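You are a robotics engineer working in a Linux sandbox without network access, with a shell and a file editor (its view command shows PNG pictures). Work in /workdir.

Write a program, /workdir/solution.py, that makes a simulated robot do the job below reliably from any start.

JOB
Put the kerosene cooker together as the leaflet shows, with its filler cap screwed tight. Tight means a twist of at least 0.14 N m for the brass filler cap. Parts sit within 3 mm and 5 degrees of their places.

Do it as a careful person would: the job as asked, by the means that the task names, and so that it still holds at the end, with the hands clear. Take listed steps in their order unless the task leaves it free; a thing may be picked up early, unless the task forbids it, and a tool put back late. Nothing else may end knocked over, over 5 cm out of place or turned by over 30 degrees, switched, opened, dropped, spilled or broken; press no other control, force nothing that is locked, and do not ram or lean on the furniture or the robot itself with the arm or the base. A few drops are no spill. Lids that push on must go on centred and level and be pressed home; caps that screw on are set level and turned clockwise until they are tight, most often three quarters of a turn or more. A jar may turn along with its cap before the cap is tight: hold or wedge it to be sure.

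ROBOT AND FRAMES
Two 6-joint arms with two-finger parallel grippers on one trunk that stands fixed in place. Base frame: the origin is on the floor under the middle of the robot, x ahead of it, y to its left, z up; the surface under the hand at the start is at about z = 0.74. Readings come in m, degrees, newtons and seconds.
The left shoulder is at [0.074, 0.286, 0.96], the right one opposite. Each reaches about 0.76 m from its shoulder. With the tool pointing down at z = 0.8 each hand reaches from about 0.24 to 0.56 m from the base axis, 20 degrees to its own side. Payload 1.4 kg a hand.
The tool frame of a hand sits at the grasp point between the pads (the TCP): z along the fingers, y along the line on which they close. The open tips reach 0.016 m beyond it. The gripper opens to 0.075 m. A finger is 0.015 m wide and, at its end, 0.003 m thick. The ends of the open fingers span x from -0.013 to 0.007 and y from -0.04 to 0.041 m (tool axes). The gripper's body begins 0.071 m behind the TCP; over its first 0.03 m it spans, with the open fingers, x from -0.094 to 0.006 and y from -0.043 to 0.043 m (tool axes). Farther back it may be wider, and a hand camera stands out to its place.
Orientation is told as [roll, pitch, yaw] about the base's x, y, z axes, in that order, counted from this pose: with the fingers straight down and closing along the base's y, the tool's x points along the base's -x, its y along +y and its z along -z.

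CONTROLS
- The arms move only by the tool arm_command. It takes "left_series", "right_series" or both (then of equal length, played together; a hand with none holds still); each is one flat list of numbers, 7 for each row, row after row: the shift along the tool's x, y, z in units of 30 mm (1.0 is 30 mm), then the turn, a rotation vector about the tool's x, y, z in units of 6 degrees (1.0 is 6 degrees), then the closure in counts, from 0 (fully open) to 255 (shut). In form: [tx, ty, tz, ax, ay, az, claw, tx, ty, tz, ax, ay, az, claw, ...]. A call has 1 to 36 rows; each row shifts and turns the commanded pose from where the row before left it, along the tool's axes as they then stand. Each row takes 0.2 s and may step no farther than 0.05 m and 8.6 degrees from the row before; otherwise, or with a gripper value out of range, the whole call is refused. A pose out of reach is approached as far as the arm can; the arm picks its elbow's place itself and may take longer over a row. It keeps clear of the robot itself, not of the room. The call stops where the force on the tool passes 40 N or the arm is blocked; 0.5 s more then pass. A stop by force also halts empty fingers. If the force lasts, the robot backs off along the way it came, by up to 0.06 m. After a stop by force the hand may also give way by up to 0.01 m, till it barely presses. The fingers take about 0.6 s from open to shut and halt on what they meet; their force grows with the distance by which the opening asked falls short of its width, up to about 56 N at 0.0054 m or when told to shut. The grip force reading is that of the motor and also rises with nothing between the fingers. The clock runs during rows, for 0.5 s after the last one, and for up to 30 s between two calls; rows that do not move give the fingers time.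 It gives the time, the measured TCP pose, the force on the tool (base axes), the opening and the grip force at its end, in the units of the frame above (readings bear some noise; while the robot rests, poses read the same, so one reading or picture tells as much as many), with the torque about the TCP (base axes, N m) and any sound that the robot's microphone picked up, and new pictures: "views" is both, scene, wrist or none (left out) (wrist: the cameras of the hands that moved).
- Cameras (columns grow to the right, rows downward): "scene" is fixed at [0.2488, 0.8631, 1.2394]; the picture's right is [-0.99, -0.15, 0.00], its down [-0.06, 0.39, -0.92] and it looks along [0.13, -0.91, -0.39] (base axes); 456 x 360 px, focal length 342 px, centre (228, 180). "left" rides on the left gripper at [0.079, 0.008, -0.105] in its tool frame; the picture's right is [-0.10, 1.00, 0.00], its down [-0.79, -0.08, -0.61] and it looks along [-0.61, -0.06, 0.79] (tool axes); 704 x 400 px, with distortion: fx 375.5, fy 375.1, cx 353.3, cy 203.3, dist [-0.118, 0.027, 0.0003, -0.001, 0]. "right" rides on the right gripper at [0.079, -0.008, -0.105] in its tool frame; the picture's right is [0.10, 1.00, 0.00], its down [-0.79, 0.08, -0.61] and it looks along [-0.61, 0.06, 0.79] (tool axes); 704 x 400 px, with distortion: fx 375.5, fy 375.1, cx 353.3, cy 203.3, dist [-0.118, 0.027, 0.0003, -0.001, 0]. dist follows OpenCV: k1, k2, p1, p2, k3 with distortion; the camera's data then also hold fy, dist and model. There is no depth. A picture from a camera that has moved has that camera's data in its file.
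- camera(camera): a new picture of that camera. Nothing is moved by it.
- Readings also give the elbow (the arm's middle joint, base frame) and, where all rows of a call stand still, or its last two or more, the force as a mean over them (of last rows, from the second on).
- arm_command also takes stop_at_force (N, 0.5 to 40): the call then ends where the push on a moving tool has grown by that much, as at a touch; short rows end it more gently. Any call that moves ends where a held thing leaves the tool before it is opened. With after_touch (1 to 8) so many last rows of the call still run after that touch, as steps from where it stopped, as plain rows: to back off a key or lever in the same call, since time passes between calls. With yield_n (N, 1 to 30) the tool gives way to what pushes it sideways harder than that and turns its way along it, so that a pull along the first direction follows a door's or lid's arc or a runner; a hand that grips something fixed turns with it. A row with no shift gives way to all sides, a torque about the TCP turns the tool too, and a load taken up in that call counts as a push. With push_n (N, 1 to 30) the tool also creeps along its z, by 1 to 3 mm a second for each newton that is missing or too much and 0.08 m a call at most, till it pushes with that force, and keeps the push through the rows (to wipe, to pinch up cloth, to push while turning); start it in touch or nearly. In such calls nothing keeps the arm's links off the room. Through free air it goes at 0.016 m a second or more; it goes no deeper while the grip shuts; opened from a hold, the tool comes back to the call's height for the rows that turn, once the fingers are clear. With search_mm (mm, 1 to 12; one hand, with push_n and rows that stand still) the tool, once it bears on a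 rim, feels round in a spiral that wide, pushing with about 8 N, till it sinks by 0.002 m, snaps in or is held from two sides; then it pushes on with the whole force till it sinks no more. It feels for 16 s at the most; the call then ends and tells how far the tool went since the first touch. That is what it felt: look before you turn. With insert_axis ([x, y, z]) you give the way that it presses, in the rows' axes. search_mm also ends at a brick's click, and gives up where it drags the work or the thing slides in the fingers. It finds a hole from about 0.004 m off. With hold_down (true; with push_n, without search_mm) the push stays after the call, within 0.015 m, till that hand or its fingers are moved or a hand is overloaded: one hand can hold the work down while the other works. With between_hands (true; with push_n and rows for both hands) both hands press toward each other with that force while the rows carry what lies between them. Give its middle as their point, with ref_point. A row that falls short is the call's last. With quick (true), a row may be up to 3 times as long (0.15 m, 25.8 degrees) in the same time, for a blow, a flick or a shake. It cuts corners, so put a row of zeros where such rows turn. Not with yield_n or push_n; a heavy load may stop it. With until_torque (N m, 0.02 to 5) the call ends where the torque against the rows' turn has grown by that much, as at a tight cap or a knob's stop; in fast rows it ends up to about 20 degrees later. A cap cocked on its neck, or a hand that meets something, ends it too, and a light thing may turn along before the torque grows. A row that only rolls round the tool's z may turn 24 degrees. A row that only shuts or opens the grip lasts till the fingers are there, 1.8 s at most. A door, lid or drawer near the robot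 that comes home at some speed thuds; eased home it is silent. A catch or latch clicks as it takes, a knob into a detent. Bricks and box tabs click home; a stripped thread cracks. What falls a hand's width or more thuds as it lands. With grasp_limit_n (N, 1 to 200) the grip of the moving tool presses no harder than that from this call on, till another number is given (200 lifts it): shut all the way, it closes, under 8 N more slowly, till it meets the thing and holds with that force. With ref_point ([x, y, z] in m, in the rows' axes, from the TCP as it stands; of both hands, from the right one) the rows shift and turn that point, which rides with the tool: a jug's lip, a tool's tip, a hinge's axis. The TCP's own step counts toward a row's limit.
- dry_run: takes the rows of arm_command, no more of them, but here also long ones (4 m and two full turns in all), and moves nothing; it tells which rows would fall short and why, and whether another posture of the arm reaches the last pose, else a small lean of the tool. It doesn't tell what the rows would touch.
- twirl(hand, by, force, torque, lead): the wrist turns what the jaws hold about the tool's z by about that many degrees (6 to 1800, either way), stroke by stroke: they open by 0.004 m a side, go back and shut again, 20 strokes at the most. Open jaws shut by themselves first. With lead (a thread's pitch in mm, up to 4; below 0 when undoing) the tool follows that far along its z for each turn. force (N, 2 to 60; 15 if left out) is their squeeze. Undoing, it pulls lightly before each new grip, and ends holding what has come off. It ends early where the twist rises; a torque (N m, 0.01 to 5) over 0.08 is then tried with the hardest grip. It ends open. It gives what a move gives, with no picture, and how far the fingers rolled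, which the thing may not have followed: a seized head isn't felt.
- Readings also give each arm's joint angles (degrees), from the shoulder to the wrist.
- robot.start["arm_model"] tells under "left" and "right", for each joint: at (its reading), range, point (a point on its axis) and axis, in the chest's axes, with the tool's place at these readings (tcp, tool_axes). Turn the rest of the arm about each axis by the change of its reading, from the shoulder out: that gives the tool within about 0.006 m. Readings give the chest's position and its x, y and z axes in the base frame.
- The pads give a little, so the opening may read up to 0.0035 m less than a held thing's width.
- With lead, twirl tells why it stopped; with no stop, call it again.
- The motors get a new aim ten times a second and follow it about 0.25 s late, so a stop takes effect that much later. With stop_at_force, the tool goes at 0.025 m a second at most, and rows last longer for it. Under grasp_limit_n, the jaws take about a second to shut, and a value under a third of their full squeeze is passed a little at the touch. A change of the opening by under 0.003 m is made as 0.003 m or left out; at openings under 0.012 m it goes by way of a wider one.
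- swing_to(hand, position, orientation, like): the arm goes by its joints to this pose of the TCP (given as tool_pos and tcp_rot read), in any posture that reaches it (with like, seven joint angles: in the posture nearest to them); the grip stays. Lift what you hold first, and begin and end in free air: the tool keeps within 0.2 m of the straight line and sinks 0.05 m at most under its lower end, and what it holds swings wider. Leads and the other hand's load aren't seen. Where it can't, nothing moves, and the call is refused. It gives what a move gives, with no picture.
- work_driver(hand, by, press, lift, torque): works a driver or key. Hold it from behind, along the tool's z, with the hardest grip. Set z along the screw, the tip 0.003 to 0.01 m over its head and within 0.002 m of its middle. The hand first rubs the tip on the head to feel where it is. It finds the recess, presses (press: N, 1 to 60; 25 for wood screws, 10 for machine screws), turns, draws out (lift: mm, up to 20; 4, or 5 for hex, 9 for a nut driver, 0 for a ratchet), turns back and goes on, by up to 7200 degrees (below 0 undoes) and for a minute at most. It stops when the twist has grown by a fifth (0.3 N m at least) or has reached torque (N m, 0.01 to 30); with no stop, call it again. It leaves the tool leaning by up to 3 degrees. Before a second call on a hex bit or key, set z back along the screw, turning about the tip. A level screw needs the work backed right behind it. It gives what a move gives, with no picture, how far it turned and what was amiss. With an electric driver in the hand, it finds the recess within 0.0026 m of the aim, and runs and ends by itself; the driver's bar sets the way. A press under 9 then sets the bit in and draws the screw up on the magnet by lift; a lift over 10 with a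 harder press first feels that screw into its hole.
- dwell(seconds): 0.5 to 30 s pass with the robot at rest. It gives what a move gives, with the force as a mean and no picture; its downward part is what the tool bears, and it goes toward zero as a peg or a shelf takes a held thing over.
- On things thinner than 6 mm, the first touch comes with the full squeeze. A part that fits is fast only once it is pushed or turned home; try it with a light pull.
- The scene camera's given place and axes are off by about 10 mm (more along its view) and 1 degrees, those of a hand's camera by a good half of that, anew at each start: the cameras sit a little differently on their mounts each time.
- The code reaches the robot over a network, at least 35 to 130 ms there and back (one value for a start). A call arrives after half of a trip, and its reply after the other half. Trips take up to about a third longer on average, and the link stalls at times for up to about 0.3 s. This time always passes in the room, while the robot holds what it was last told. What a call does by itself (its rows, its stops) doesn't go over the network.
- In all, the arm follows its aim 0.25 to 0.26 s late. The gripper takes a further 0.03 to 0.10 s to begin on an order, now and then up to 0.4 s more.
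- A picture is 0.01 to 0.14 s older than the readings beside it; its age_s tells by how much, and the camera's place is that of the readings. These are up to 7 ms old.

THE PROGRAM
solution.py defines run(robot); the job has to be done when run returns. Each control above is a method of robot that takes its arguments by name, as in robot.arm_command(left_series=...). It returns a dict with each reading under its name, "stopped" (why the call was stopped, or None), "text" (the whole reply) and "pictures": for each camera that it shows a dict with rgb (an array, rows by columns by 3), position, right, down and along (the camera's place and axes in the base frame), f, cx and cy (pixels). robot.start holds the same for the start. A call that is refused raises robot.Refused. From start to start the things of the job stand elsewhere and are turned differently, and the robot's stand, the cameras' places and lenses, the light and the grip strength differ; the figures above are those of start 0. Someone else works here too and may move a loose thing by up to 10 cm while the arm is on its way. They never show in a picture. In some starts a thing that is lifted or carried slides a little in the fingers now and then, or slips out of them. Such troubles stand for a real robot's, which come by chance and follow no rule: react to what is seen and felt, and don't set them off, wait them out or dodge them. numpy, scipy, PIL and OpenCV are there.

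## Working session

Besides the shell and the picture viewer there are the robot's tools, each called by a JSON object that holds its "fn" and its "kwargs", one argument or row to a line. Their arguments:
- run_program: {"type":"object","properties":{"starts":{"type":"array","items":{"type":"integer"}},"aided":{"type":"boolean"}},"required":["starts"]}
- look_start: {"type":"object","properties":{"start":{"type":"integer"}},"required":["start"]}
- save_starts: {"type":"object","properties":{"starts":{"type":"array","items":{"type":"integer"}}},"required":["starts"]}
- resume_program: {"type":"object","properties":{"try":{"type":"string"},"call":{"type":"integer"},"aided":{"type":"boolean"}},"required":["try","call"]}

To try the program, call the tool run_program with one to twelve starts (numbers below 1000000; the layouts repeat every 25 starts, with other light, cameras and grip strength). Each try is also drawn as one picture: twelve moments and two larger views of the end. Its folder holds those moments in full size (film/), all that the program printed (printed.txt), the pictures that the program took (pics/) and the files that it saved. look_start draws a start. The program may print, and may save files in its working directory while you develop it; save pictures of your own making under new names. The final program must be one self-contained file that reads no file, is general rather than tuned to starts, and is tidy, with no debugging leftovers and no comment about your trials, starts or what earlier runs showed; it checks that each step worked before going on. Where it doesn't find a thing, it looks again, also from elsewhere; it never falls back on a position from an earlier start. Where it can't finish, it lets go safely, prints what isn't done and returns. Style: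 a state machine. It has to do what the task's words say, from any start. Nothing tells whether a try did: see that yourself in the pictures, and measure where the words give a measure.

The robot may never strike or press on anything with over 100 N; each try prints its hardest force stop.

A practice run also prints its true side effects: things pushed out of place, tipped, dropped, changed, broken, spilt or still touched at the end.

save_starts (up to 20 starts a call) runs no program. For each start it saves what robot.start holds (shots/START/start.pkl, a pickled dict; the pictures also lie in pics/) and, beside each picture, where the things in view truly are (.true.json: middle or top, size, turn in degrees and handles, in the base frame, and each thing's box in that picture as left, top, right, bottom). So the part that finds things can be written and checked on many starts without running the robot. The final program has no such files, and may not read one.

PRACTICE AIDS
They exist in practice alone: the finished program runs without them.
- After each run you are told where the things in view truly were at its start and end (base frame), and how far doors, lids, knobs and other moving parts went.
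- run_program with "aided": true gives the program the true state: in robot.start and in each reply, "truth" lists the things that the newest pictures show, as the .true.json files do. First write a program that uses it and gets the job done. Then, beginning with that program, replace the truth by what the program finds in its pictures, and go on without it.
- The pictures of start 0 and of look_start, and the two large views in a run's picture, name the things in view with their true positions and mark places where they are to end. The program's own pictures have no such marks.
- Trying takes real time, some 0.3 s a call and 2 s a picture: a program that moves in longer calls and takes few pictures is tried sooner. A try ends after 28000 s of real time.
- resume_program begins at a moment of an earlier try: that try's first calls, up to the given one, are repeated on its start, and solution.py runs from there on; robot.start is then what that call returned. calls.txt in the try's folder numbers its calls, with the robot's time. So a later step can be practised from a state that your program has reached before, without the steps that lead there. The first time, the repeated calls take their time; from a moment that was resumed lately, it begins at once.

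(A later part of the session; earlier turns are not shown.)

```bash
cd /workdir; cat src/g_search.py; sed -n 1,200p src/h_job.py
```

```text
# ---------------------------------------------------------------- finding things

# Hue and its tolerance (degrees), and the ranges of saturation and of brightness.
TEAL, BRASS = (186, 24, 0.3, 1, 0.08, 1), (42, 9, 0.45, 1, 0.1, 1)
DARK, GREY = (0, 180, 0, 0.35, 0, 0.4), (0, 180, 0, 0.35, 0, 1)
TINTS = {"drum": TEAL, "tank": TEAL, "neck": BRASS, "cap": BRASS, "inner sleeve": DARK,
         "support": DARK, "burner": GREY, "leg": GREY, "board": (0, 180, 0, 0.3, 0.3, 1),
         "jacket": (-2, 12, 0.5, 1, 0.08, 1), "outer sleeve": (32, 12, 0.3, 1, 0, 0.7)}
WORK_AREA = np.array([(0.17, -0.66), (0.72, 0.66)])
CELL = 2 * MM
ON_LEVEL, ASKEW = spread(3, 3, 0.3, 0.2, 0.2, 3), spread(3, 3, 3, 4, 4, 4)
IN_SEAT = spread(1.2, 1.2, 1.2, 1, 1, 1)


def tinted(view, kind):
    """How nearly each pixel, or one beside it, has the colour of a kind of thing."""
    hue, within, pale, rich, dark, bright = TINTS[kind]
    h, s, v = np.moveaxis(cv2.cvtColor(view.colour / 255, cv2.COLOR_RGB2HSV), -1, 0)
    beyond = np.max([abs((h - hue + 180) % 360 - 180) / within - 1, (pale - s) / 0.2, (s - rich) / 0.2,
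                     (dark - v) / 0.1, (v - bright) / 0.2], 0)
    return cv2.dilate(cv2.blur(np.clip(1 - 2 * beyond, 0, 1), (3, 3)), np.ones((5, 5)))


def tilt_of(frame):
    return np.arccos(np.clip(frame[..., 2, 2], -1, 1))


def grid(low, high, step):
    return np.dstack(np.meshgrid(*(np.arange(a, b, step) for a, b in zip(low, high)))).reshape(-1, 2)


class Relief:
    """The height of the table and of the things on it."""

    def __init__(self, world, skip=()):
        self.spots = grid(*WORK_AREA, CELL)
        self.heights = np.full(len(self.spots), TABLE_TOP)
        self.size = np.round((self.spots[-1] - self.spots[0]) / CELL).astype(int) + 1
        for thing in world.known():
            if thing not in skip:
                self.add(thing.shape, world.frame_of(thing))

    def add(self, shape, frame):
        near = length(self.spots - carry(frame, shape.middle)[:2]) < shape.reach
        above = carry(inverse(frame), np.c_[self.spots[near], np.full(near.sum(), 1.2)])
        drop = shape.first_hit(above, np.tile(-frame[2, :3], (len(above), 1)))
        self.heights[near] = np.maximum(self.heights[near], 1.2 - drop)

    def at(self, points):
        cell = np.clip(np.round((points[..., :2] - self.spots[0]) / CELL).astype(int), 0, self.size - 1)
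        return self.heights[cell[..., 1] * self.size[0] + cell[..., 0]]

    def lower(self, shape, frames):
        """The poses, let down till the part touches."""
        balls = shape.balls[:: len(shape.balls) // 80 + 1]
        points = carry(frames, balls[:, :3])
        frames = frames.copy()
        frames[..., 2, 3] -= (points[..., 2] - balls[:, 3] - self.at(points)).min(-1)
        return frames


class Search:
    """Looks for things in several views at once, past those that are known."""

    def __init__(self, world, views):
        self.world, self.views, self.chance = world, views, world.chance
        self.relief = Relief(world)
        self.depths = [view.depth.copy() for view in views]
        self.tints, self.tint_kind = [], None
        for thing in world.known():
            if thing.kind != "board":
                self.screen(thing.shape, world.frame_of(thing))

    def place(self, thing, frame, parent=None):
        """Enters a thing that was found into the estimate; with a parent, it sits in a seat on that."""
        ground = self.relief.at(carry(frame, thing.shape.balls[:, :3]))
        level = parent is None and np.sin(tilt_of(frame)) < 0.04 and np.ptp(ground) < MM
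        if level:
            frame = pose(swing(frame[:3, 2], UP * np.sign(frame[2, 2])) @ frame[:3, :3], frame[:3, 3])
            frame = self.relief.lower(thing.shape, frame)
        self.world.put(thing, frame, ON_LEVEL if level else IN_SEAT if parent else ASKEW, parent)
        thing.missed = 0
        self.relief.add(thing.shape, frame)
        self.screen(thing.shape, frame)

    def screen(self, shape, frame):
        """Marks what a thing hides in each view."""
        for view, depth in zip(self.views, self.depths):
            back, rays = inverse(frame) @ view.camera, view.lens.coarse_rays
            ways = unit(rays) @ back[:3, :3].T
            near = length(np.cross(shape.middle - back[:3, 3], ways)) < shape.reach
            far = np.full(len(rays), 9, np.float32)
            far[near] = shape.first_hit(np.tile(back[:3, 3], (near.sum(), 1)), ways[near]) / length(rays[near])
            far = cv2.erode(far.reshape(len(depth) // 2, -1), np.ones((3, 3)))
            np.minimum(depth, far.repeat(2, 0).repeat(2, 1), out=depth)

    def rate(self, kind, frames, blur):
        """How well the views bear out a thing at each pose; by colour alone without a blur."""
        total, count = self.evidence(kind, frames, blur)
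        return total.sum(0) / (count.sum(0) + 0.35)

    def witnesses(self, kind, frame, least):
        """How many views, each by itself, give a pose some score."""
        total, count = self.evidence(kind, frame[None], 2)
        return np.sum(total > least * (count + 0.1))

    def evidence(self, kind, frames, blur):
        """For each view and pose, how much of the thing is borne out and how much should show."""
        shape = SHAPES[kind]
        if kind != self.tint_kind:
            self.tints, self.tint_kind = [tinted(view, kind) for view in self.views], kind
        totals, counts = np.zeros((2, len(self.views), len(frames)))
        for view, depth, tint, total, count in zip(self.views, self.depths, self.tints, totals, counts):
            local = inverse(view.camera) @ frames
            middle = carry(local, shape.middle)
            near = np.nonzero((middle[:, 2] > 0.08 - shape.reach) & (
                abs(middle[:, :2]) < (1.15, 0.62) * middle[:, 2:] + 1.5 * shape.reach).all(1))[0]
            for part in np.array_split(near, len(near) // 2000 + 1) if len(near) else ():
                points, tangents = shape.sketches(inverse(local[part])[:, :3, 3])
                seen = carry(local[part], points)
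                pixels = view.lens.project(seen)
                row, column, inside = view.place(pixels)
                shown = inside & (seen[..., 2] > 0.05) & (seen[..., 2] < depth[row, column])
                marks = tint[row, column]
                if blur:
                    along = view.lens.project(carry(local[part], points + 1e-4 * tangents)) - pixels
                    marks = marks * (view.support(pixels, along, blur) + 0.1) - 0.1
                weight = np.minimum(0.35 / length(middle[part]), 1) ** 2
                total[part] += weight * (marks * shown).mean(1)
                count[part] += weight * shown.mean(1)
        return totals, counts

    def strew(self, kind, spots, tilt=0.0):
        """Poses at rest over spots, with a tilt and any heading."""
        shape = SHAPES[kind]
        rot = turn(UP, self.chance.uniform(-np.pi, np.pi, len(spots))) @ turn((1, 0, 0), tilt)
        return self.relief.lower(shape, pose(rot, np.c_[spots, np.zeros(len(spots))] - rot @ shape.middle))

    def improve(self, kind, frames, tilting=True):
        """The best pose, and its score, from ever finer trials round the best of some poses."""
        shape = SHAPES[kind]
        for blur, kept, step in ((4, 30, 5 * MM), (4, 14, 4 * MM), (2, 7, 2 * MM), (2, 3, MM), (2, 1, 0)):
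            perched = np.clip(carry(frames, shape.middle)[:, 2] - shape.reach - BOARD_TOP, 0, 0.1)
            scores = self.rate(kind, frames, blur) - 0.02 * (abs(np.sin(2 * tilt_of(frames))) > 0.01) - perched
            marks, order, best = carry(frames, shape.middle + np.eye(3) * shape.reach), np.argsort(-scores), []
            while len(order) and len(best) < kept:
                best.append(order[0])
                order = order[length(marks[order] - marks[order[0]]).max(1) > 2 * step]
            frames = np.repeat(frames[best], 900 // len(best), 0)
            moves = self.chance.normal(size=(len(frames), 5)) * step * self.chance.random((len(frames), 1)) * 2
            moves[:: 900 // len(best)] = 0
            moves[:, 3:] *= tilting * (self.chance.random((len(frames), 1)) < 0.5)
            rot = Rotation.from_rotvec(moves[:, [3, 4, 2]] / shape.reach).as_matrix() @ frames[:, :3, :3]
            middle = carry(frames, shape.middle) + moves[:, :3] * (1, 1, 0)
            frames = pose(rot, middle - rot @ shape.middle)
            frames = frames if kind == "board" else self.relief.lower(shape, frames)
        return scores[best[0]], frames[0]

    def find(self, kind, tilts=(0,), around=None):
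        """The best pose of a part at rest, anywhere or round a place, and its score."""
        spots = grid(*WORK_AREA, 7 * MM) if around is None else grid(around[:2] - 0.15, around[:2] + 0.15, 4 * MM)
        trials = [self.strew(kind, np.tile(spots, (4 if np.sin(tilt) > 0.1 else 1, 1)), tilt) for tilt in tilts]
        return max((self.improve(kind, frames) for frames in trials), key=lambda found: found[0])

    def unseen(self, around=None):
        """Points in the likeliest patch that the views have shown least."""
        spots = grid(*WORK_AREA, 0.02)
        spots = np.c_[spots, self.relief.at(spots) + 0.01]
        seen = sum((view.shows(local, 12, depth) * np.minimum(0.35 / length(local), 1) ** 2
                    for view, depth in zip(self.views, self.depths)
                    for local in [carry(inverse(view.camera), spots)]), np.zeros(len(spots)))
        likely = 0.15 + (spots[:, 2] > BOARD_TOP)
        if around is not None:
            likely = likely + 30 * np.exp(-(length(spots[:, :2] - around[:2]) / 0.12) ** 2)
        likely = likely * np.exp(-4 * seen)
        patches = np.exp(-(length(spots[:, None] - spots) / 0.11) ** 2) * likely
        patch = patches[patches.sum(1).argmax()]
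        return self.chance.choice(spots, 30, p=patch / patch.sum())

    def find_drum(self):
        """The tank by its colour, which asks little of the cameras' poses."""
        spots = grid(*WORK_AREA, 10 * MM)
        frames = pose(at=np.c_[spots, np.full(len(spots), BOARD_TOP)])
        scores = self.rate("drum", frames, None)
        return scores.max(), frames[scores.argmax()]

    def find_neck(self, drum):
        """The tank's pose, turned so that its neck is where it shows."""
        frames = drum @ spin(np.arange(360) * DEG)
        scores = self.rate("neck", frames @ shift(*np.multiply(NECK + (55,), MM)), 4)
        return scores.max(), frames[scores.argmax()]

    def find_board(self):
        """The board lies along the table, with its rack at either end."""
        place = self.chance.uniform((0.3, -0.25, BOARD_TOP), (0.58, 0.25, BOARD_TOP), (12000, 3))
        yaw = self.chance.choice((-90, 90), len(place)) + self.chance.normal(0, 4, len(place))
        frames = pose(turn(UP, yaw * DEG), place)
        best = frames[np.argsort(-self.rate("board", frames, 4))[:6]]
        slides = pose(at=np.outer(np.arange(-0.3, 0.3, 0.005), (1, 0, 0)))
        frames = (best[:, None, None] @ slides[:, None] @ spin(np.array([0, np.pi]))).reshape(-1, 4, 4)
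        return self.improve("board", frames, tilting=False)
# ---------------------------------------------------------------- the two arms together

# Poses of the left tool (place; heading, pitch, roll); the right one's are their mirror images.
HOME = ((0.27, 0.44, 1.0), (25, 15, 0))
SURVEY = [((0.36, 0.11, 1.02), (-25, 14, 0)), ((0.42, 0.2, 0.99), (-65, 22, 0)),
          ((0.33, 0.04, 0.99), (15, 16, 0)), ((0.27, 0.2, 0.99), (-12, 0, 0)),
          ((0.4, 0.3, 1.04), (4, 18, 0)), ((0.28, 0.39, 0.99), (0, 2, 0))]
RACK_HOLES = [shift(0.3455, y, 0.002) for y in (-0.105, -0.035, 0.035, 0.105)]
FOUND = {"support": 0.17, "leg": 0.12, "neck": 0.1, "board": 0.18, "drum": 0.4, "tank": 0.18}


def mirrored(side, place, angles):
    sign = 1 if side == "left" else -1
    heading, pitch, roll = np.array(angles) * DEG
    return pose(leaning(sign * heading, pitch, sign * roll), np.array(place) * (1, sign, 1))


def least_score(kind):
    return FOUND.get(kind, 0.22)


def found(kind, score):
    return score > least_score(kind)


def demand(kind, score, frame):
    if not found(kind, score):
        raise Trouble(f"the {kind} is not to be seen")
    return frame


def bearing_of(view, point):
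    ray = point - view.camera[:3, 3]
    return np.arctan2(ray[1], ray[0])


class Crew:
    """The two arms, their cameras and the estimate that they share."""

    def __init__(self, robot):
        self.world = World(robot.start)
        self.arms = {side: Arm(robot, self.world, side) for side in SIDES}
        for side in SIDES:
            self.world.fit_fingers(View(robot.start["pictures"][side], side, self.world.joints[side]))
        self.tank, self.board = self.world.add("tank"), self.world.add("board")

    def park(self, side):
        arm = self.arms[side]
        goal = solve_joints(side, mirrored(side, *HOME))
        if abs(goal - arm.joints).max() > 5 * DEG:
            arm.travel(goal)

    def snap(self, side, focus=None):
        """Takes a picture and updates the estimate, trying hardest for one thing."""
        view = self.arms[side].photo()
        self.world.observe(view)
        if focus:
            self.world.follow(view, focus)
        for thing, score in view.scores.items():
            thing.missed = 0 if score >= SEEN else thing.missed + (score < 0.45 * SEEN)
        return view

    def look(self, side, marks, focus=None, **wishes):
        """Takes a picture of some points from a good place."""
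        arm = self.arms[side]
        if arm.width > 2 * MM and not self.world.held(side):
            arm.claw = 255
        arm.travel(viewpoint(self.world, side, marks, **wishes))
        arm.rest()
        return self.snap(side, focus)

    def tour(self, stray):
        """Pictures of the whole table, from places that stray so far from the usual ones."""
        views = []
        for side in SIDES:
            self.arms[side].claw = 255
            self.park(side)
        for side, arm in self.arms.items():
            for place, angles in SURVEY:
                aim = mirrored(side, place, angles + self.world.chance.uniform(-stray, stray, 3) * (1, 0.4, 0))
                arm.travel(solve_joints(side, aim))
                arm.rest()
                views.append(self.snap(side))
            self.park(side)
        return views

    def find_tank_and_board(self, views):
        """The tank's drum first shows how the arms err; then the rest can be told by its edges."""
        world, tank = self.world, self.tank
        tank.shape = SHAPES["drum"]
        try:
            world.put(tank, demand("drum", *Search(world, views).find_drum()), spread(20, 20, 0.3, 0.2, 0.2, 0))
            world.recall(views)
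            for view in views:
                view.camera = world.camera(view.side, view.joints)
            search = Search(world, views)
            frame = demand("neck", *search.find_neck(world.frame_of(tank)))
        finally:
            tank.shape = SHAPES["tank"]
            world.lose(tank)
        world.put(self.board, demand("board", *search.find_board()), spread(6, 6, 0.2, 0.05, 0.05, 1))
        world.put(tank, frame, ON_LEVEL)
        world.recall(views)

    def spot(self, search, thing, around):
        """The likeliest place of a lost thing in the views of a search: score, pose and parent."""
        if not search.views:
            return 0, np.eye(4), None
        if thing is self.tank:
            score, frame = search.find("drum", around=around)
            return score, search.find_neck(frame)[1], None
        options = [(*search.find(thing.kind, HOLDS[thing.kind].tilts, around), None)]
        for parent, seat in thing.homes:
            if parent.base is not None:
                frame = self.world.frame_of(parent) @ seat
                options.append((1.25 * search.rate(thing.kind, frame[None], 2)[0], frame, parent))
        return max(options, key=lambda option: option[0])

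    def nearest_free(self, point):
        """The empty hand to look at a point with; the other one makes way."""
        free = [side for side in SIDES if not self.world.held(side)]
        side = min(free, key=lambda side: length(point - SHOULDER[side]))
        if other_side(side) in free:
            self.park(other_side(side))
        return side

    def tell_ends(self, cap):
        """Finds out which way round a loose cap lies: its shut end is an even disc, its bore is not."""
        world, spent = self.world, []
        disc = grid((-0.01, -0.01), (0.0101, 0.0101), MM)
        disc = np.pad(disc[length(disc) < 0.0098], ((0, 0), (0, 1)))

        def near_end():
            frame = world.frame_of(cap)
            shut = frame[:3, 2] @ liked > 0
            return shut, carry(frame, disc + shut * cap.shape.height * UP), (2 * shut - 1) * frame[:3, 2]

        def turn_round():
            world.put(cap, cap.shape.flipped(world.frame_of(cap)), IN_SEAT)
            return self.snap(side, cap)

        for _ in range(3):
            side = self.nearest_free(world.middle(cap))
            liked = UP + unit((SHOULDER[side] - world.middle(cap)) * (1, 1, 0)) / 3
            _, face, outward = near_end()
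            view = self.look(side, face[::12], cap, distance=0.16, facing=outward + liked / 2,
                             spent=spent, ignore=[cap])
            if view.scores.get(cap, 0) < SEEN:
                view = turn_round()
            shut, face, outward = near_end()
            spent.append(view.camera[:3, 3])
            uneven = view.unevenness(carry(inverse(view.camera), face))
            slant = angle_between(outward, spent[-1] - face.mean(0))
            if uneven is not None and view.scores.get(cap, 0) >= SEEN and slant < 65 * DEG:
                if (uneven > 0.27) == shut:
                    turn_round()
                return
        world.lose(cap)
        raise Trouble("the cap's ends are not to be told apart")

    def seek(self, thing, views=()):
        """Looks for a thing from one place after another, till a close look and another agree on it."""
        world, views, aimed = self.world, list(views), []
        world.lose(thing)
        kind = "drum" if thing is self.tank else thing.kind
        for looks in range(16):
            search = Search(world, views)
            score, frame, parent = self.spot(search, thing, thing.last_place if looks < 5 else None)
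            middle = carry(frame, thing.shape.middle)
            earlier = [view for place, view in aimed if length(middle - place) < 0.025]
            if earlier and found(thing.kind, score) and search.witnesses(kind, frame, least_score(thing.kind)) > 1:
                search.place(thing, frame, parent)
                world.recall(views[-2:])
                if kind == "cap" and parent is None:
                    self.tell_ends(thing)
                return
            likely = found(thing.kind, 1.6 * score) and len(earlier) < 2
            if likely:
                marks, last = thing.shape.marks(frame), earlier or views[-1:]
                wishes = {"distance": 0.17 + thing.shape.reach, "across": [bearing_of(last[0], middle)],
                          "spent": [last[0].camera[:3, 3]]}
            else:
                marks, wishes = search.unseen(thing.last_place), {"distance": 0.32, "elevation": 55 * DEG}
            views.append(self.look(self.nearest_free(marks.mean(0)), marks, **wishes))
            aimed += [(middle, views[-1])] if likely else []
        raise Trouble(f"the {thing.kind} is not to be found")


# ---------------------------------------------------------------- the job

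IN_HAND, SLID = spread(0.5, 0.5, 0.5, 0.5, 0.5, 0.5), spread(2, 2, 2, 2, 2, 2)
CAP_TRAVEL = 4.5 * MM
BINDING, TIGHT = 0.1, 0.23
TURN_SQUEEZE, TIGHT_SQUEEZE = 28, 44
TRIES = 8


class Step:
    """One part and its seat on the tank (mm)."""
```

```bash
cd /workdir; sed -n 200,650p src/h_job.py
```

```text
    def __init__(self, thing, x, y, z):
        self.thing, self.hold, self.seat = thing, HOLDS[thing.kind], shift(x * MM, y * MM, z * MM)
        self.done, self.troubles = False, 0


class Job(Crew):
    """The state machine. Each state is a method that gives the next one."""

    def __init__(self, robot):
        super().__init__(robot)
        self.refused = robot.Refused
        leaflet = ([("cap", *NECK, 65), ("burner", 0, 0, 55), ("inner sleeve", 0, 0, 99),
                    ("outer sleeve", 0, 0, 99), ("jacket", 0, 0, 99)]
                   + [("leg", x, y, 57) for x, y, _ in SOCKETS] + [("support", 0, 0, 190)])
        self.steps = [Step(self.world.add(kind), *seat) for kind, *seat in leaflet]
        self.legs = [step for step in self.steps if step.thing.kind == "leg"]
        for step in self.steps:
            step.thing.homes = [(self.tank, step.seat)]
        self.steps[0].thing.homes.append((self.tank, shift(z=-CAP_TRAVEL) @ self.steps[0].seat))
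        for leg in self.legs:
            leg.thing.homes = ([(self.tank, other.seat) for other in self.legs]
                               + [(self.board, hole) for hole in RACK_HOLES])
        self.step, self.arm, self.trouble = self.steps[0], self.arms["left"], None
        self.grasp = self.way = self.aside = self.strokes = None
        self.misses, self.spent, self.squeeze = 0, [], TIGHT_SQUEEZE

    def run(self):
        state = self.survey
        while state:
            try:
                state = state()
            except (Trouble, self.refused) as trouble:
                self.trouble = str(trouble)
                self.step.troubles += 1
                state = self.recover if self.step.troubles < TRIES else self.finish

    # What the states have in common.

    @property
    def part(self):
        return self.step.thing

    @property
    def helper(self):
        return other_side(self.arm.side)

    @property
    def middle(self):
        return self.world.middle(self.part)

    def seat(self, step):
        """Where a part is to go. The support goes where the tops of the legs are."""
        seat = self.world.frame_of(self.tank) @ step.seat
        if step.thing.kind == "support" and all(leg.done for leg in self.legs):
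            tops = [carry(inverse(seat) @ self.world.frame_of(leg.thing), (0, 0, 0.145)) @ (1, 1j, 0)
                    for leg in self.legs]
            eyes = [leg.seat[:3, 3] @ (1, 1j, 0) for leg in self.legs]
            seat = seat @ shift(np.mean(tops).real, np.mean(tops).imag) @ spin(np.angle(np.vdot(eyes, tops)))
        return seat

    def offset(self, step):
        """How a part is off its seat: aside at its foot, upward, and in angle."""
        frame = inverse(self.seat(step)) @ self.world.frame_of(step.thing)
        yaw = 0 if step.thing.shape.round else (np.arctan2(frame[1, 0], frame[0, 0]) + np.pi / 4) % (np.pi / 2) - np.pi / 4
        return length(frame[:2, 3]), frame[2, 3], max(tilt_of(frame), abs(yaw))

    def seated(self, step, within=1.8 * MM):
        """Whether a part is down in its seat. One that is not centred rides high on the seat's rim."""
        aside, high, askew = self.offset(step)
        return aside < 4 * MM and high < within and askew < 4 * DEG

    def over_seat(self, height):
        """The tool's pose that holds the part at a height over its seat."""
        return shift(z=height) @ self.seat(self.step) @ self.way @ inverse(self.part.base)

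    def at_part(self, gap=None):
        """The tool's pose to grasp the loose part, or a gap short of the fingers reaching it."""
        frame = self.world.frame_of(self.part)
        outward, depth = way_in(self.part, frame, frame @ self.grasp)
        return pose(at=outward * (0 if gap is None else depth + gap)) @ frame @ self.grasp

    def measure(self, sigma):
        """Pictures the part with both cameras; tells in how many it shows."""
        self.world.doubt(self.part, sigma)
        own = self.snap(self.arm.side, self.part).scores.get(self.part, 0) >= SEEN
        return int(own) + (self.snap(self.helper, None if own else self.part).scores.get(self.part, 0) >= SEEN)

    def watch(self, marks, swept=()):
        """Has the helper look at the part and the tank from a new place, across the other's line of sight."""
        ray, tried = self.world.camera(self.arm.side)[:3, 2], []
        for wanted in (CLEAR, 0.5 * (CLEAR + SEEN), SEEN):
            focus = self.part if wanted < CLEAR and self.part.kind != "cap" else None
            view = self.look(self.helper, marks, focus, distance=0.2, elevation=30 * DEG,
                             across=[np.arctan2(ray[1], ray[0])], spent=self.spent[-2:], ignore=[self.part],
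                             swept=swept)
            self.spent.append(view.camera[:3, 3])
            anchored = any(score >= SEEN and thing is not self.part and self.tank in (thing, thing.parent)
                           for thing, score in view.scores.items())
            tried.append((anchored * view.scores.get(self.part, 0), view.joints))
            score, joints = max(tried, key=lambda pair: pair[0])
            if score >= wanted:
                if joints is not view.joints:
                    self.arms[self.helper].travel(joints)
                return True
        return False

    def watch_seat(self):
        """Has the helper look at the held part, and most of all at where its foot goes."""
        shape, low = self.part.shape, self.over_seat(self.step.hold.lead) @ self.part.base
        foot = shape.balls[shape.balls[:, 2] < 0.008, :3]
        foot = foot[np.linspace(0, len(foot) - 1, 10).astype(int)]
        if shape.slim:
            foot = carry(spin(ANY_WAY[::2]), (0.015, 0, 0.02)) + np.outer(np.arange(12) % 3, (0, 0, 0.03))
        self.watch(np.vstack([shape.marks(self.world.frame_of(self.part), 10), shape.marks(low, 16),
                              carry(low, foot), carry(shift(z=-0.01) @ low, foot)]))
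        if self.tank.missed >= 3:
            raise Trouble("the tank is not where it was")

    def let_go(self, parent):
        """Opens the fingers round the part, which rests on something, and backs off."""
        frame, arm = self.world.frame_of(self.part), self.arm
        outward, depth = way_in(self.part, frame, arm.tool)
        self.world.put(self.part, frame, SLID, parent)
        arm.way_out = outward * (depth + 0.015)
        arm.set_width(self.step.hold.opening)
        arm.back_off()

    def set_down(self, place):
        """Takes the held part to a free place on the board and leaves it there."""
        arm, part = self.arm, self.part
        arm.travel(arm.solve(shift(z=0.03) @ place @ inverse(part.base)))
        self.world.doubt(part, SLID)
        self.snap(arm.side, part)
        arm.settle(shift(z=0.008) @ place @ inverse(part.base), 1.5 * MM)
        arm.creep(shift(z=-MM) @ place @ inverse(part.base))
        arm.bear(-self.step.hold.weight, self.middle)
        self.let_go(None)
        self.world.lose(part)

    # The states.

    def survey(self):
        """Finds the tank, the board and every part."""
        world = self.world
        views = self.tour(min(8 * self.step.troubles, 16))
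        self.find_tank_and_board(views)
        search = Search(world, views)
        for leg, hole in zip(self.legs, world.frame_of(self.board) @ np.array(RACK_HOLES)):
            if found("leg", search.rate("leg", hole[None], 2)[0]):
                search.place(leg.thing, hole, self.board)
        unsure = []
        for thing in sorted(world.things, key=lambda thing: -thing.shape.radius):
            if thing.base is None:
                score, frame = search.find(thing.kind)
                if found(thing.kind, score) and thing.kind != "leg":
                    search.place(thing, frame)
                if thing.base is None or thing.kind == "cap" or tilt_of(frame) > 2 * DEG:
                    unsure.append(thing)
        for thing in unsure:
            self.seek(thing, views)
        return self.next_step

    def next_step(self):
        """Takes up the first step that is not done, once all loose things' places are known."""
        for thing in self.world.things:
            if thing.base is None or thing.missed >= 4 and thing.parent is None and thing is not self.board:
                self.seek(thing)
        self.step = next((step for step in self.steps if not step.done), self.step)
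        if self.step.done:
            return self.inspect
        for leg in self.legs if self.step in self.legs else ():
            if not leg.done and length(self.seat(leg)[:2, 3] - self.world.frame_of(self.part)[:2, 3]) < 0.01:
                leg.seat, self.step.seat = self.step.seat, leg.seat
        self.spent = []
        if self.part.parent is self.tank and self.seated(self.step):
            return self.take_cap if self.part.kind == "cap" else self.check
        return self.approach

    def choose_leg(self):
        """Pairs the loose legs with the free sockets, and gives this step the pair that lies farthest."""
        steps, hopeless = [leg for leg in self.legs if not leg.done], 40
        plans = [[plan_seating(self.world, leg.thing, self.world.frame_of(leg.thing), self.seat(socket))
                  for socket in steps] for leg in steps]
        costs = np.array([[plan[0] if plan else hopeless for plan in row] for row in plans])
        pair = max(zip(*linear_sum_assignment(costs)),
                   key=lambda pair: self.seat(steps[pair[1]])[0, 3] - (costs[pair] == hopeless))
        leg, socket = steps[pair[0]], steps[pair[1]]
        leg.thing, self.step.thing = self.step.thing, leg.thing
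        socket.seat, self.step.seat = self.step.seat, socket.seat

    def approach(self):
        """Chooses a grasp and brings the open fingers over the part, making sure it is still there."""
        if self.step in self.legs:
            self.choose_leg()
        world, part, seat = self.world, self.part, self.seat(self.step)
        frame = world.frame_of(part)
        _, side, turned, grasp, *aside = plan_seating(world, part, frame, seat) or plan_detour(world, part, seat)
        if turned[:3, 2] @ frame[:3, 2] < 0:
            frame = part.shape.flipped(frame)
            world.put(part, frame, IN_SEAT)
        self.arm, self.grasp = self.arms[side], inverse(frame) @ turned @ grasp
        self.aside = aside[0] @ inverse(turned) @ frame if aside else None
        self.reach_part()
        return self.pick

    def reach_part(self):
        """Brings the open fingers round the part. If it doesn't show on the way, looks for it first."""
        arm, world, part, opening = self.arm, self.world, self.part, self.step.hold.opening
        world.doubt(part, spread(1, 1, 0.2, 0.2, 0.2, 1))
        for looked in (False, True):
            self.park(self.helper)
            arm.claw = claw_for(opening)
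            goals = world.joints_for(arm.side, np.array([self.at_part(gap) for gap in (0.06, 0.045, 0.03, 0.015)]))
            arm.travel(goals[np.minimum(Room(world, arm.side, opening).clearance(goals), 0.015).argmax()])
            arm.rest()
            view = self.snap(arm.side, part)
            if looked or view.scores.get(part, 0) >= SEEN:
                break
            view = self.look(self.nearest_free(self.middle), part.shape.marks(world.frame_of(part)), part,
                             distance=0.15 + part.shape.reach, spent=[view.camera[:3, 3]])
            self.still_there(view, SEEN)
        arm.settle(self.at_part(0.008), 2 * MM)
        self.still_there(self.snap(arm.side, part), 0.45 * SEEN)
        arm.settle(self.at_part(0.004), 1.2 * MM)
        arm.way_out = (self.at_part(0.015) - self.at_part())[:3, 3]
        arm.creep(self.at_part(), 0.012)

    def still_there(self, view, least):
        if view.scores.get(self.part, SEEN / 2) < least:
            self.world.lose(self.part)
            raise Trouble(f"the {self.part.kind} is not where it was")

    def pick(self):
        """Shuts the fingers and lifts the part."""
        arm, world, part, hold = self.arm, self.world, self.part, self.step.hold
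        self.snap(arm.side)
        frame = world.frame_of(part)
        arm.grip()
        if not max(hold.thick - 4 * MM, 0.4 * hold.thick) < arm.width < hold.thick + 3 * MM:
            world.lose(part)
            arm.set_width(hold.opening)
            raise Trouble(f"the fingers did not close on the {part.kind} as they should")
        world.put(part, frame, spread(2, 2, 2, 1, 1, 1), arm.side)
        arm.way_out = 0.03 * UP
        arm.bear(hold.weight, self.middle)
        arm.back_off()
        self.snap(arm.side, part)
        return self.carry_over if self.aside is None else self.put_aside

    def put_aside(self):
        """Sets the part down on the board, to take it anew."""
        arm, part, place, self.aside = self.arm, self.part, self.aside, None
        if place is None:
            places = list(free_places(self.world, part, arm.side, inverse(part.base)))
            if not places:
                raise Trouble(f"no place to set the {part.kind} down")
            _, place = (best_stopover(self.world, part, self.seat(self.step), places)
                        or min(places, key=lambda pair: pair[0]))
        self.park(self.helper)
        self.set_down(place)
        return self.next_step

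    def carry_over(self):
        """Brings the part over its seat."""
        arm, world, part, hold = self.arm, self.world, self.part, self.step.hold
        room = Room(world, arm.side, hold.opening, skip=[part], alone=True)
        cost, frame = best_seating(room, part, self.seat(self.step), inverse(part.base), slack=1)
        if not np.isfinite(cost):
            return self.put_aside
        self.way, self.misses = inverse(self.seat(self.step)) @ frame, 0
        self.park(self.helper)
        gaps = (0.008, 0.015, 0.03)
        goals = world.joints_for(arm.side, np.array([self.over_seat(hold.clear + gap) for gap in gaps]))
        arm.travel(goals[max(np.sum(in_reach(arm.side, goals, 2 * DEG)) - 1, 0)])
        arm.rest()
        world.doubt(part, SLID)
        self.snap(arm.side, part)
        arm.settle(self.over_seat(hold.clear + 0.008), 2 * MM)
        self.watch_seat()
        return self.align

    def align(self):
        """Centres the part just over its seat, as both cameras see it."""
        arm, hold = self.arm, self.step.hold
        if self.offset(self.step)[1] > hold.lead + 0.02:
            arm.settle(self.over_seat(hold.clear + 0.004), 1.5 * MM)
            arm.way_out = hold.clear * UP
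            arm.creep(self.over_seat(hold.lead + 0.006), 0.02)
            arm.resync()
        for rounds in range(6):
            arm.settle(self.over_seat(hold.lead + 0.004), point=self.part.base[:3, 3])
            seen = self.measure(IN_HAND)
            aside, high, askew = self.offset(self.step)
            if seen == 2 and aside < (1 + 0.15 * rounds) * MM and askew < 1.5 * DEG:
                break
            if rounds in (1, 3) and (seen < 2 or rounds == 3):
                self.watch_seat()
        if not seen:
            raise Trouble(f"the {self.part.kind} does not show over its seat")
        return self.lower

    def lower(self):
        """Lets the part down; if it does not go home, lifts it to try again."""
        arm, hold = self.arm, self.step.hold
        arm.way_out = (hold.clear + 0.01) * UP
        arm.creep(self.over_seat(0))
        for force in (2, 5):
            arm.press(hold.weight + force, self.middle)
            if self.measure(IN_HAND) and self.seated(self.step):
                return self.release
        self.misses += 1
        if self.misses > 3:
            raise Trouble(f"the {self.part.kind} does not go home")
        arm.creep(self.over_seat(hold.lead + 0.005), 0.012)
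        arm.resync()
        self.measure(SLID)
        if self.misses > 1:
            self.watch_seat()
        return self.align

    def release(self):
        self.arm.bear(-self.step.hold.weight, self.middle)
        self.let_go(self.tank)
        return self.check

    def check(self):
        """Makes sure that the part has stayed in its seat."""
        part = self.part
        if not (self.measure(IN_HAND) and self.seated(self.step, 2.5 * MM)):
            self.world.doubt(part, IN_SEAT)
            if not (self.watch(part.shape.marks(self.world.frame_of(part))) and self.seated(self.step, 2.5 * MM)):
                self.world.lose(part)
                raise Trouble(f"the {part.kind} did not stay in its seat")
        self.step.done = part.kind != "cap"
        return self.next_step

    def turning(self, start, end):
        """The tool's poses round the cap, from one angle of a stroke to another."""
        grasp, first, _ = self.strokes
        angles = first - np.linspace(start, end, int(abs(end - start) / (7 * DEG)) + 2)
        return shift(z=self.offset(self.step)[1]) @ self.seat(self.step) @ spin(angles) @ grasp

    def stroke(self, squeeze, stops, limit):
        """Turns the cap from stop to stop, or till the twist passes a limit, and goes back open."""
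        arm, twists = self.arm, []
        arm.grip(squeeze)
        if abs(arm.width - self.step.hold.thick) > 4 * MM:
            arm.set_width(self.step.hold.opening)
            raise Trouble("the fingers did not close on the cap as they should")
        try:
            for start, end in itertools.pairwise(stops):
                arm.sweep(self.turning(start, end), 2)
                twists.append(arm.reply[arm.side + "_moment"][2])
                if twists[-1] > limit:
                    break
            arm.sweep(self.turning(end, end))
        finally:
            arm.set_width(self.step.hold.opening)
        self.world.doubt(self.part, spread(0.2, 0.2, 0.7, 0.2, 0.2, 0))
        if max(twists) > BINDING:
            self.world.doubt(self.tank, spread(2, 2, 0, 0, 0, 3))
        self.snap(self.helper, self.tank)
        arm.sweep(self.turning(end, 0))
        self.misses += 1
        if self.misses > 24:
            raise Trouble("the cap does not get tight")
        return twists

    def take_cap(self):
        """Brings the open fingers round the cap on the neck, with the helper watching."""
        world, cap = self.world, self.part
        side, *self.strokes = plan_strokes(world, cap, self.seat(self.step))
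        self.arm, self.grasp = self.arms[side], inverse(world.frame_of(cap)) @ self.turning(0, 0)[0]
        self.reach_part()
        self.watch(cap.shape.marks(world.frame_of(cap)), self.arm.solve(self.turning(0, self.strokes[2])[::-3]))
        self.misses = 0
        return self.screw

    def screw(self):
        """Runs the cap down its thread, a stroke at a time, till the twist rises."""
        twists = self.stroke(TURN_SQUEEZE, np.linspace(0, self.strokes[2], 4), BINDING)
        return self.tighten if twists[-1] > BINDING else self.screw

    def tighten(self):
        """Turns on in small steps with a harder grip, till the twist holds and the cap is seen to be down."""
        twist = np.mean(sorted(self.stroke(self.squeeze, np.arange(9) * 3 * DEG, np.inf))[-3:])
        if twist < BINDING:
            return self.screw
        if twist < TIGHT:
            self.squeeze += 6
            return self.tighten
        self.arm.back_off()
        self.measure(IN_SEAT)
        if self.offset(self.step)[1] > -CAP_TRAVEL / 3 or not self.seated(self.step):
            raise Trouble("the cap binds before it is down")
        self.step.done = True
        return self.next_step

    def inspect(self):
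        """Looks at the finished cooker from both sides."""
        marks = np.vstack([step.thing.shape.marks(self.world.frame_of(step.thing), 5) for step in self.steps])
        for step in self.steps:
            self.world.doubt(step.thing, IN_HAND)
        for side in SIDES:
            self.park(other_side(side))
            self.look(side, marks, distance=0.3, elevation=35 * DEG, ignore=self.world.things)
        for step in self.steps:
            step.done = self.seated(step, 3 * MM)
        self.trouble = "not all parts sit in their places"
        return self.finish

    def recover(self):
        """Gets the hands into the open after trouble, and goes on from what is known."""
        for arm in self.arms.values():
            arm.resync()
            arm.back_off()
        if self.board.base is None:
            return self.survey
        if self.tank.missed >= 3 or self.tank.base is None:
            self.seek(self.tank)
        if self.world.held(self.arm.side):
            self.aside = None
            return self.put_aside if self.step.troubles == TRIES - 3 else self.carry_over
        if self.step.troubles > 1 and self.step.troubles % 2:
            self.world.lose(self.part)
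        return self.next_step

    def finish(self):
        """Sets down what is held, takes the hands clear and tells what is not done."""
        chores = [arm.back_off for arm in self.arms.values()]
        if self.world.held(self.arm.side):
            self.aside = None
            chores.append(self.put_aside)
        for chore in chores + [functools.partial(self.park, side) for side in (self.arm.side, self.helper)]:
            try:
                chore()
            except (Trouble, self.refused) as trouble:
                print(f"While clearing up: {trouble}.")
        left = [step.thing.kind for step in self.steps if not step.done]
        print(f"Not done: {', '.join(left)}; {self.trouble}." if left else "The cooker is assembled, its cap tight.")


def run(robot):
    Job(robot).run()
```

```bash
cd /workdir; cp -r src bak/src5; cat tools/s6.py; echo ------; cat tools/s5.py; echo -----; cat tools/dv.py; echo ----; cat tools/hook.py; echo ---; cat tools/ed.py; cat tools/seg.sh tools/tr.sh
```

```text
import pickle,numpy as np
res=pickle.load(open('/tmp/s5a.pkl','rb'))+pickle.load(open('/tmp/s5b.pkl','rb'));drops=np.arange(-12,28)
def curve(r,f): return np.array([f(x) for x in r['rows']])
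end=lambda x,m=.0585:abs(x[:,0]-.0735)>m
V={'all1':lambda x:x[:,2].sum(),'ends1':lambda x:x[end(x),2].sum(),'ends1-':lambda x:(x[end(x),2]-.1).sum(),'rims1':lambda x:x[x[:,1]<.5,2].sum(),'ends2':lambda x:x[end(x),3].sum(),
 'rim2x':lambda x:(x[:,2]*(1+(x[:,1]<.5)))[end(x)].sum(),'all+rim':lambda x:((x[:,2]-.12)*(1+2*(x[:,1]<.5))).sum()}
for own in(True,False):
    R=[r for r in res if r['own']==own and (own or r['score']>.25)]
    for nm,f in V.items():
        err=[];mar=[]
        for r in R:
            c=curve(r,f);b=c.argmax();err.append(drops[b]-r['true']*1e3);mar.append(c[b]-c[abs(drops-drops[b])>3].max())
        err=np.array(err);mar=np.array(mar)
        print(own,nm,len(R),'ok %.2f'%(abs(err)<2.5).mean(),*['m>%g: %d/%d'%(m,((abs(err)<2.5)&(mar>m)).sum(),(mar>m).sum()) for m in(.5,1,2,3)])
print()
f=V['all+rim']
for r in res:
    if not(r['own'] or r['score']>.25): continue
    c=curve(r,f);b=c.argmax();e=drops[b]-r['true']*1e3
    gain=c[b]-c[abs(drops)<=1].max()
    if abs(e)>=2.5 or abs(r['true'])>.003: print(r['name'][2:],r['k'],'own' if r['own'] else 'hlp','n',r['n'],'sc%.0f'%(100*r['score']),'true %.1f found %d gain %.1f'%(r['true']*1e3,drops[b],gain),'BAD'*int(abs(e)>=2.5))
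------
# axial scan of held legs against the truth
from dv import *
res=[]
drops=np.arange(-12,28)*MM
for name in sys.argv[2:]:
    log=load(name);tank=None;n=0
    for k,p in enumerate(log['pics']):
        for t in p['truth'] or []:
            if 'tank' in t['name']: tank=pose(turn(UP,t['yaw']*DEG),[*t['centre'][:2],.752])
        now=[i for i,(kd,b,par) in enumerate(p['pre'][2]) if par in SIDES and kd=='leg']
        n=n+1 if now else 0
        if not now or n>9: continue
        w,v,sc=rebuild(log,k,post=False);leg=w.things[now[0]];w.observe(v)
        F=w.frame_of(leg);C=w.frame_of(w.things[0])@inverse(tank);m=carry(F,(0,0,.0735))
        T=[carry(C,t['centre'])-m for t in p['truth'] if kind_of(t['name'])=='leg']
        if not T: continue
        d=min(T,key=length)@F[:3,:3]
        if length(d[:2])>.01: continue
        back=inverse(w.camera(v.side));rows=[]
        for drop in drops:
            G=F@shift(z=-drop);e=w.outline(v,leg,G)
            if not len(e): rows.append(np.zeros((0,5)));continue
            px,al=e.drawn(v.lens,back@G)
            rows.append(np.c_[e.points[:,2],abs(e.tangents[:,2]),v.support(px,al,1),v.support(px,al,2),length(e.points[:,:2])])
        res.append(dict(name=name,k=k,own=leg.parent==v.side,true=-d[2],rows=rows,score=v.scores.get(leg,-1),n=n))
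pickle.dump(res,open(sys.argv[1],'wb'))
-----
import sys,pickle,json,time;sys.path.insert(0,'/workdir')
from lib import *
np.set_printoptions(precision=2,suppress=True,linewidth=200)
def montage(ims,cols,name):
    h=max(i.shape[0] for i in ims);w=max(i.shape[1] for i in ims)
    ims=[cv2.copyMakeBorder(i,0,h-i.shape[0],0,w-i.shape[1],0) for i in ims]
    while len(ims)%cols: ims.append(np.zeros_like(ims[0]))
    cv2.imwrite(name,np.vstack([np.hstack(ims[i:i+cols]) for i in range(0,len(ims),cols)]))
def overlay(w,view,things=None,scale=1,text='',mask=True):
    im=(255*(view.colour[...,::-1].clip(0,255)/255.)**.8).astype(np.uint8)
    if mask:
        e=cv2.Canny((view.depth<5).astype(np.uint8)*255,50,100)>0;im[e]=(255,128,0)
    im=cv2.resize(im,None,fx=scale,fy=scale,interpolation=cv2.INTER_CUBIC)
    for t in things or w.known():
        e=w.outline(view,t)
        if not len(e): continue
        F=inverse(w.camera(view.side,view.joints))@w.frame_of(t);uv,_=e.drawn(view.lens,F);_,off,ww=view.match(e,F,3)
        for u,o,k in zip(uv,off,ww): cv2.circle(im,(int(((u[0]+.5)*scale-.5)*8),int(((u[1]+.5)*scale-.5)*8)),6,(0,255,0) if k>0 and abs(o)<1 else (255,0,255),-1,cv2.LINE_AA,3)
    im=im[::-1,::-1].copy();cv2.putText(im,text,(3,14),0,.45,(0,255,255),1);return im
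def kind_of(name):
    for k in('inner sleeve','outer sleeve','tank','burner','jacket','leg','support','cap','board'):
        if k in name: return k
def true_scene(start):
    out={}
    for c in['scene','left','right']:
        for t in json.load(open(f'/workdir/shots/{start}/pics/000_{c}.true.json'))['things']:
            k=kind_of(t['name'])
            if k: out[k,tuple(t['centre'])]=(k,pose(turn(UP,t['yaw']*DEG),[*t['centre'][:2],.752 if k=='board' else t['foot_top_z'][0]]))
    return list(out.values())

def rebuild(log,k,post=True):
    """the world as it stood at picture k"""
    p=log['pics'][k];w=World(log['start']);state,cover,things=p['pre']
    for kind,base,parent in things: w.add(kind)
    for t,(kind,base,parent) in zip(w.things,things): t.base=base;t.parent=w.things[parent] if isinstance(parent,int) else parent
    w.state=state.copy();w.cover=cover.astype(float);w.cover=(w.cover+w.cover.T)/2+1e-11*np.eye(len(state));w.joints=dict(p['joints']);w.width=dict(p['width']);w.floor=TABLE_TOP
    v=View(p['pic'],p['side'],w.joints[p['side']].copy());w.cover_robot(v)
    sc=w.observe(v) if post else None
    return w,v,sc

def load(name):
    log=pickle.load(open(f'/workdir/runs/{name}/log.pkl','rb'))
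    return log
def pic(p):
    q=dict(p['pic'])
    if q['rgb'].ndim<3 or q['rgb'].shape[0]>1000: q['rgb']=cv2.imdecode(q['rgb'],1)
    return q
def rebuild(log,k,post=True):
    """the world as it stood at picture k"""
    p=log['pics'][k];w=World(log['start']);state,cover,things=p['pre']
    for kind,base,parent in things: w.add(kind)
    for t,(kind,base,parent) in zip(w.things,things): t.base=base;t.parent=w.things[parent] if isinstance(parent,int) else parent
    w.state=state.copy();w.cover=cover.astype(float);w.cover=(w.cover+w.cover.T)/2+1e-11*np.eye(len(state));w.joints=dict(p['joints']);w.width=dict(p['width'])
    v=View(pic(p),p['side'],w.joints[p['side']].copy());w.cover_robot(v);v.camera=w.camera(v.side)
    if post:
        w.observe(v)
        if p.get('focus') is not None: w.follow(v,w.things[p['focus']])
    return w,v,v.scores
----


# ======== development harness
import pickle, time as _time, traceback
np.set_printoptions(precision=1,suppress=True,linewidth=200)
_print=print;_F=[]
def dprint(*a,**k):
    if not _F: _F.append(open('dev.txt','w'))
    _print(*a,file=_F[0],flush=True)
PICS=[];TRUTH={};_U=spread(1,1,1,1,1,1);NOTES=[]
def kind_of(name):
    for k in('inner sleeve','outer sleeve','tank','burner','jacket','leg','support','cap','board'):
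        if k in name: return k
def tframe(t):
    k=kind_of(t['name']);return k,pose(turn(UP,t['yaw']*DEG),[*t['centre'][:2],.752 if k=='board' else t['foot_top_z'][0]])
class Spy:
    def __init__(s,r): s.r=r;s.start=r.start;s.n=0;s.truth=r.start.get('truth');s.last=r.start;s.pic=None;s.Refused=r.Refused
    def __getattr__(s,name):
        def call(**k):
            r=getattr(s.r,name)(**k);s.n+=1
            if name=='camera': s.truth=r.get('truth');s.pic=r['pictures'][k['camera']]
            elif 'clock' in r:
                s.last=r
                if r.get('stopped'): dprint('  STOP',s.n,r['stopped']);NOTES.append('STOP%d'%s.n)
                snd=[l for l in r['text'].split('\n') if 'sound' in l.lower() or 'heard' in l.lower()]
                if snd: dprint('  SOUND',s.n,snd);NOTES.append('SND%d'%s.n)
            return r
        return call
def terr(c,thing):
    """estimate less truth, both relative to the tank"""
    w=c.world;T=[t for t in SPY.truth or [] if kind_of(t['name'])==thing.kind]
    for t in SPY.truth or []:
        if kind_of(t['name'])=='tank': TRUTH['tank']=tframe(t)[1]
    if not T or c.tank.base is None or 'tank' not in TRUTH: return ''
    if thing.base is None: return f"{thing.kind} lost: "+str([(t['centre'],t['tilt']) for t in T])
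    F=inverse(w.frame_of(c.tank))@w.frame_of(thing);m=carry(F,(0,0,thing.shape.height/2))
    t=min(T,key=lambda t:length(carry(inverse(TRUTH['tank']),t['centre'])-m));tm=carry(inverse(TRUTH['tank']),t['centre'])
    return f"| true {tm*1e3} tilt {t['tilt']} yaw {t['yaw']} err {(m-tm)*1e3} est tilt {angle_between(F[:3,2],UP)/DEG:.1f}"
def dump(w): return (w.state.copy(),w.cover.astype(np.float32),[(t.kind,t.base,t.parent if not isinstance(t.parent,Thing) else w.things.index(t.parent)) for t in w.things])
_snap=Crew.snap
def snap(c,side,focus=None):
    w=c.world;pre=dump(w)
    view=_snap(c,side,focus);pic=dict(SPY.pic);pic['rgb']=cv2.imencode('.png',pic['rgb'])[1]
    pic['rgb']=np.frombuffer(pic['rgb'].tobytes(),np.uint8)
    PICS.append(dict(side=side,pic=pic,truth=SPY.truth,joints=dict(w.joints),width=dict(w.width),pre=pre,call=SPY.n,cam=w.camera(side),frames=[(t.kind,w.frame_of(t)) for t in w.known()],focus=focus and w.things.index(focus),scores={w.things.index(t):s for t,s in view.scores.items()}))
    o=''
    if c.part.base is not None and c.tank.base is not None and length(np.array(c.offset(c.step)[:2]))<.12: a,h,k=c.offset(c.step);o=f'off {a*1e3:.1f} {h*1e3:.1f} {k/DEG:.1f}'
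    dprint(f'  p{len(PICS)-1} c{SPY.n} {side[0]} w{w.width[side]*1e3:.1f}',' '.join('%s%.0f'%(t.kind[:3].upper() if t is c.part else t.kind[:1],100*s) for t,s in view.scores.items()),o,terr(c,c.part))
    return view
Crew.snap=snap
def _wrap(name):
    f=getattr(Job,name)
    def g(c,*a,**k):
        dprint(f'{name} [{c.part.kind}] c{SPY.n} t{SPY.last["clock"]:.0f} cpu{_time.process_time():.0f} {c.arm.side} q{c.arm.joints/DEG}',*[x.kind for x in a if isinstance(x,Thing)])
        try: return f(c,*a,**k)
        except Trouble as e:
            if not getattr(e,'told',0): e.told=1;dprint('  TROUBLE',e);NOTES.append(f'c{SPY.n}:{str(e)[4:28]}')
            raise
    setattr(Job,name,g)
for _n in 'survey seek approach pick put_aside carry_over align lower release check take_cap inspect recover finish'.split(): _wrap(_n)
_ps=plan_strokes
def plan_strokes(*a):
    r=_ps(*a);dprint('  strokes',r[0],'pitch %.0f first %.0f span %.0f'%(np.arccos(-r[1][2,2])/DEG,r[2]/DEG,r[3]/DEG));return r
_sweep=Arm.sweep
def sweep(a,tools,push=0.):
    _sweep(a,tools,push)
_un=View.unevenness
def un(v,p):
    r=_un(v,p);dprint('   uneven',r);return r
View.unevenness=un
_behind=Arm.behind
def behind(a):
    r=_behind(a)
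    if r>4*DEG: dprint('  BEHIND',SPY.n,a.side,'aim',a.aim/DEG,'at',a.joints/DEG,'tcp',a.tool[:3,3]*1e3,'F',a.reply[a.side+'_contact_force'],a.reply['text'][:200].replace(chr(10),' '));NOTES.append('BH%d'%SPY.n)
    return r
Arm.behind=behind
_stroke=Job.stroke
def stroke(c,sq,*a):
    r=_stroke(c,sq,*a);dprint(f'   stroke c{SPY.n} sq{sq}',r);return r
Job.stroke=stroke
def run(robot):
    global SPY
    SPY=Spy(robot);c=Job(SPY)
    try: globals().get('experiment',Job.run)(c)
    except Exception: dprint(traceback.format_exc());_print(traceback.format_exc()[-400:])
    finally:
        _print(f'c{SPY.n} p{len(PICS)} t{SPY.last["clock"]:.0f} cpu{_time.process_time():.0f}',NOTES)
        pickle.dump(dict(start=dict(robot.start),pics=PICS),open('log.pkl','wb'))
---
def sub(p,*pairs):
    p='/workdir/'+p;s=open(p).read()
    for a,b in pairs:
        assert s.count(a)==1,(p,a,s.count(a));s=s.replace(a,b)
    open(p,'w').write(s)
def between(p,a,b,new):
    p='/workdir/'+p;s=open(p).read();assert s.count(a)==1,(p,a,s.count(a));i=s.index(a);j=s.index(b,i+len(a)) if b else len(s)
    open(p,'w').write(s[:i]+new+s[j:])
#!/bin/bash
# seg.sh run from_call to_call
awk -v a=$2 -v b=$3 '{if (match($0,/ c[0-9]+ /)) n=substr($0,RSTART+2,RLENGTH-3)+0} n>=a && n<=b' /workdir/runs/$1/dev.txt | sed 's/ cpu[0-9]*//; s/ est tilt/ et/; s/  */ /g' | cut -c1-${4:-170}
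#!/bin/bash
# tr.sh run [before] : context of each trouble
f=/workdir/runs/$1/dev.txt
grep -B${2:-6} -A${3:-0} "TROUBLE\|Traceback" $f | sed 's/ cpu[0-9]*//; s/ q\[.*\]//; s/ est tilt/ et/; s/  */ /g' | cut -c1-${4:-170}
```

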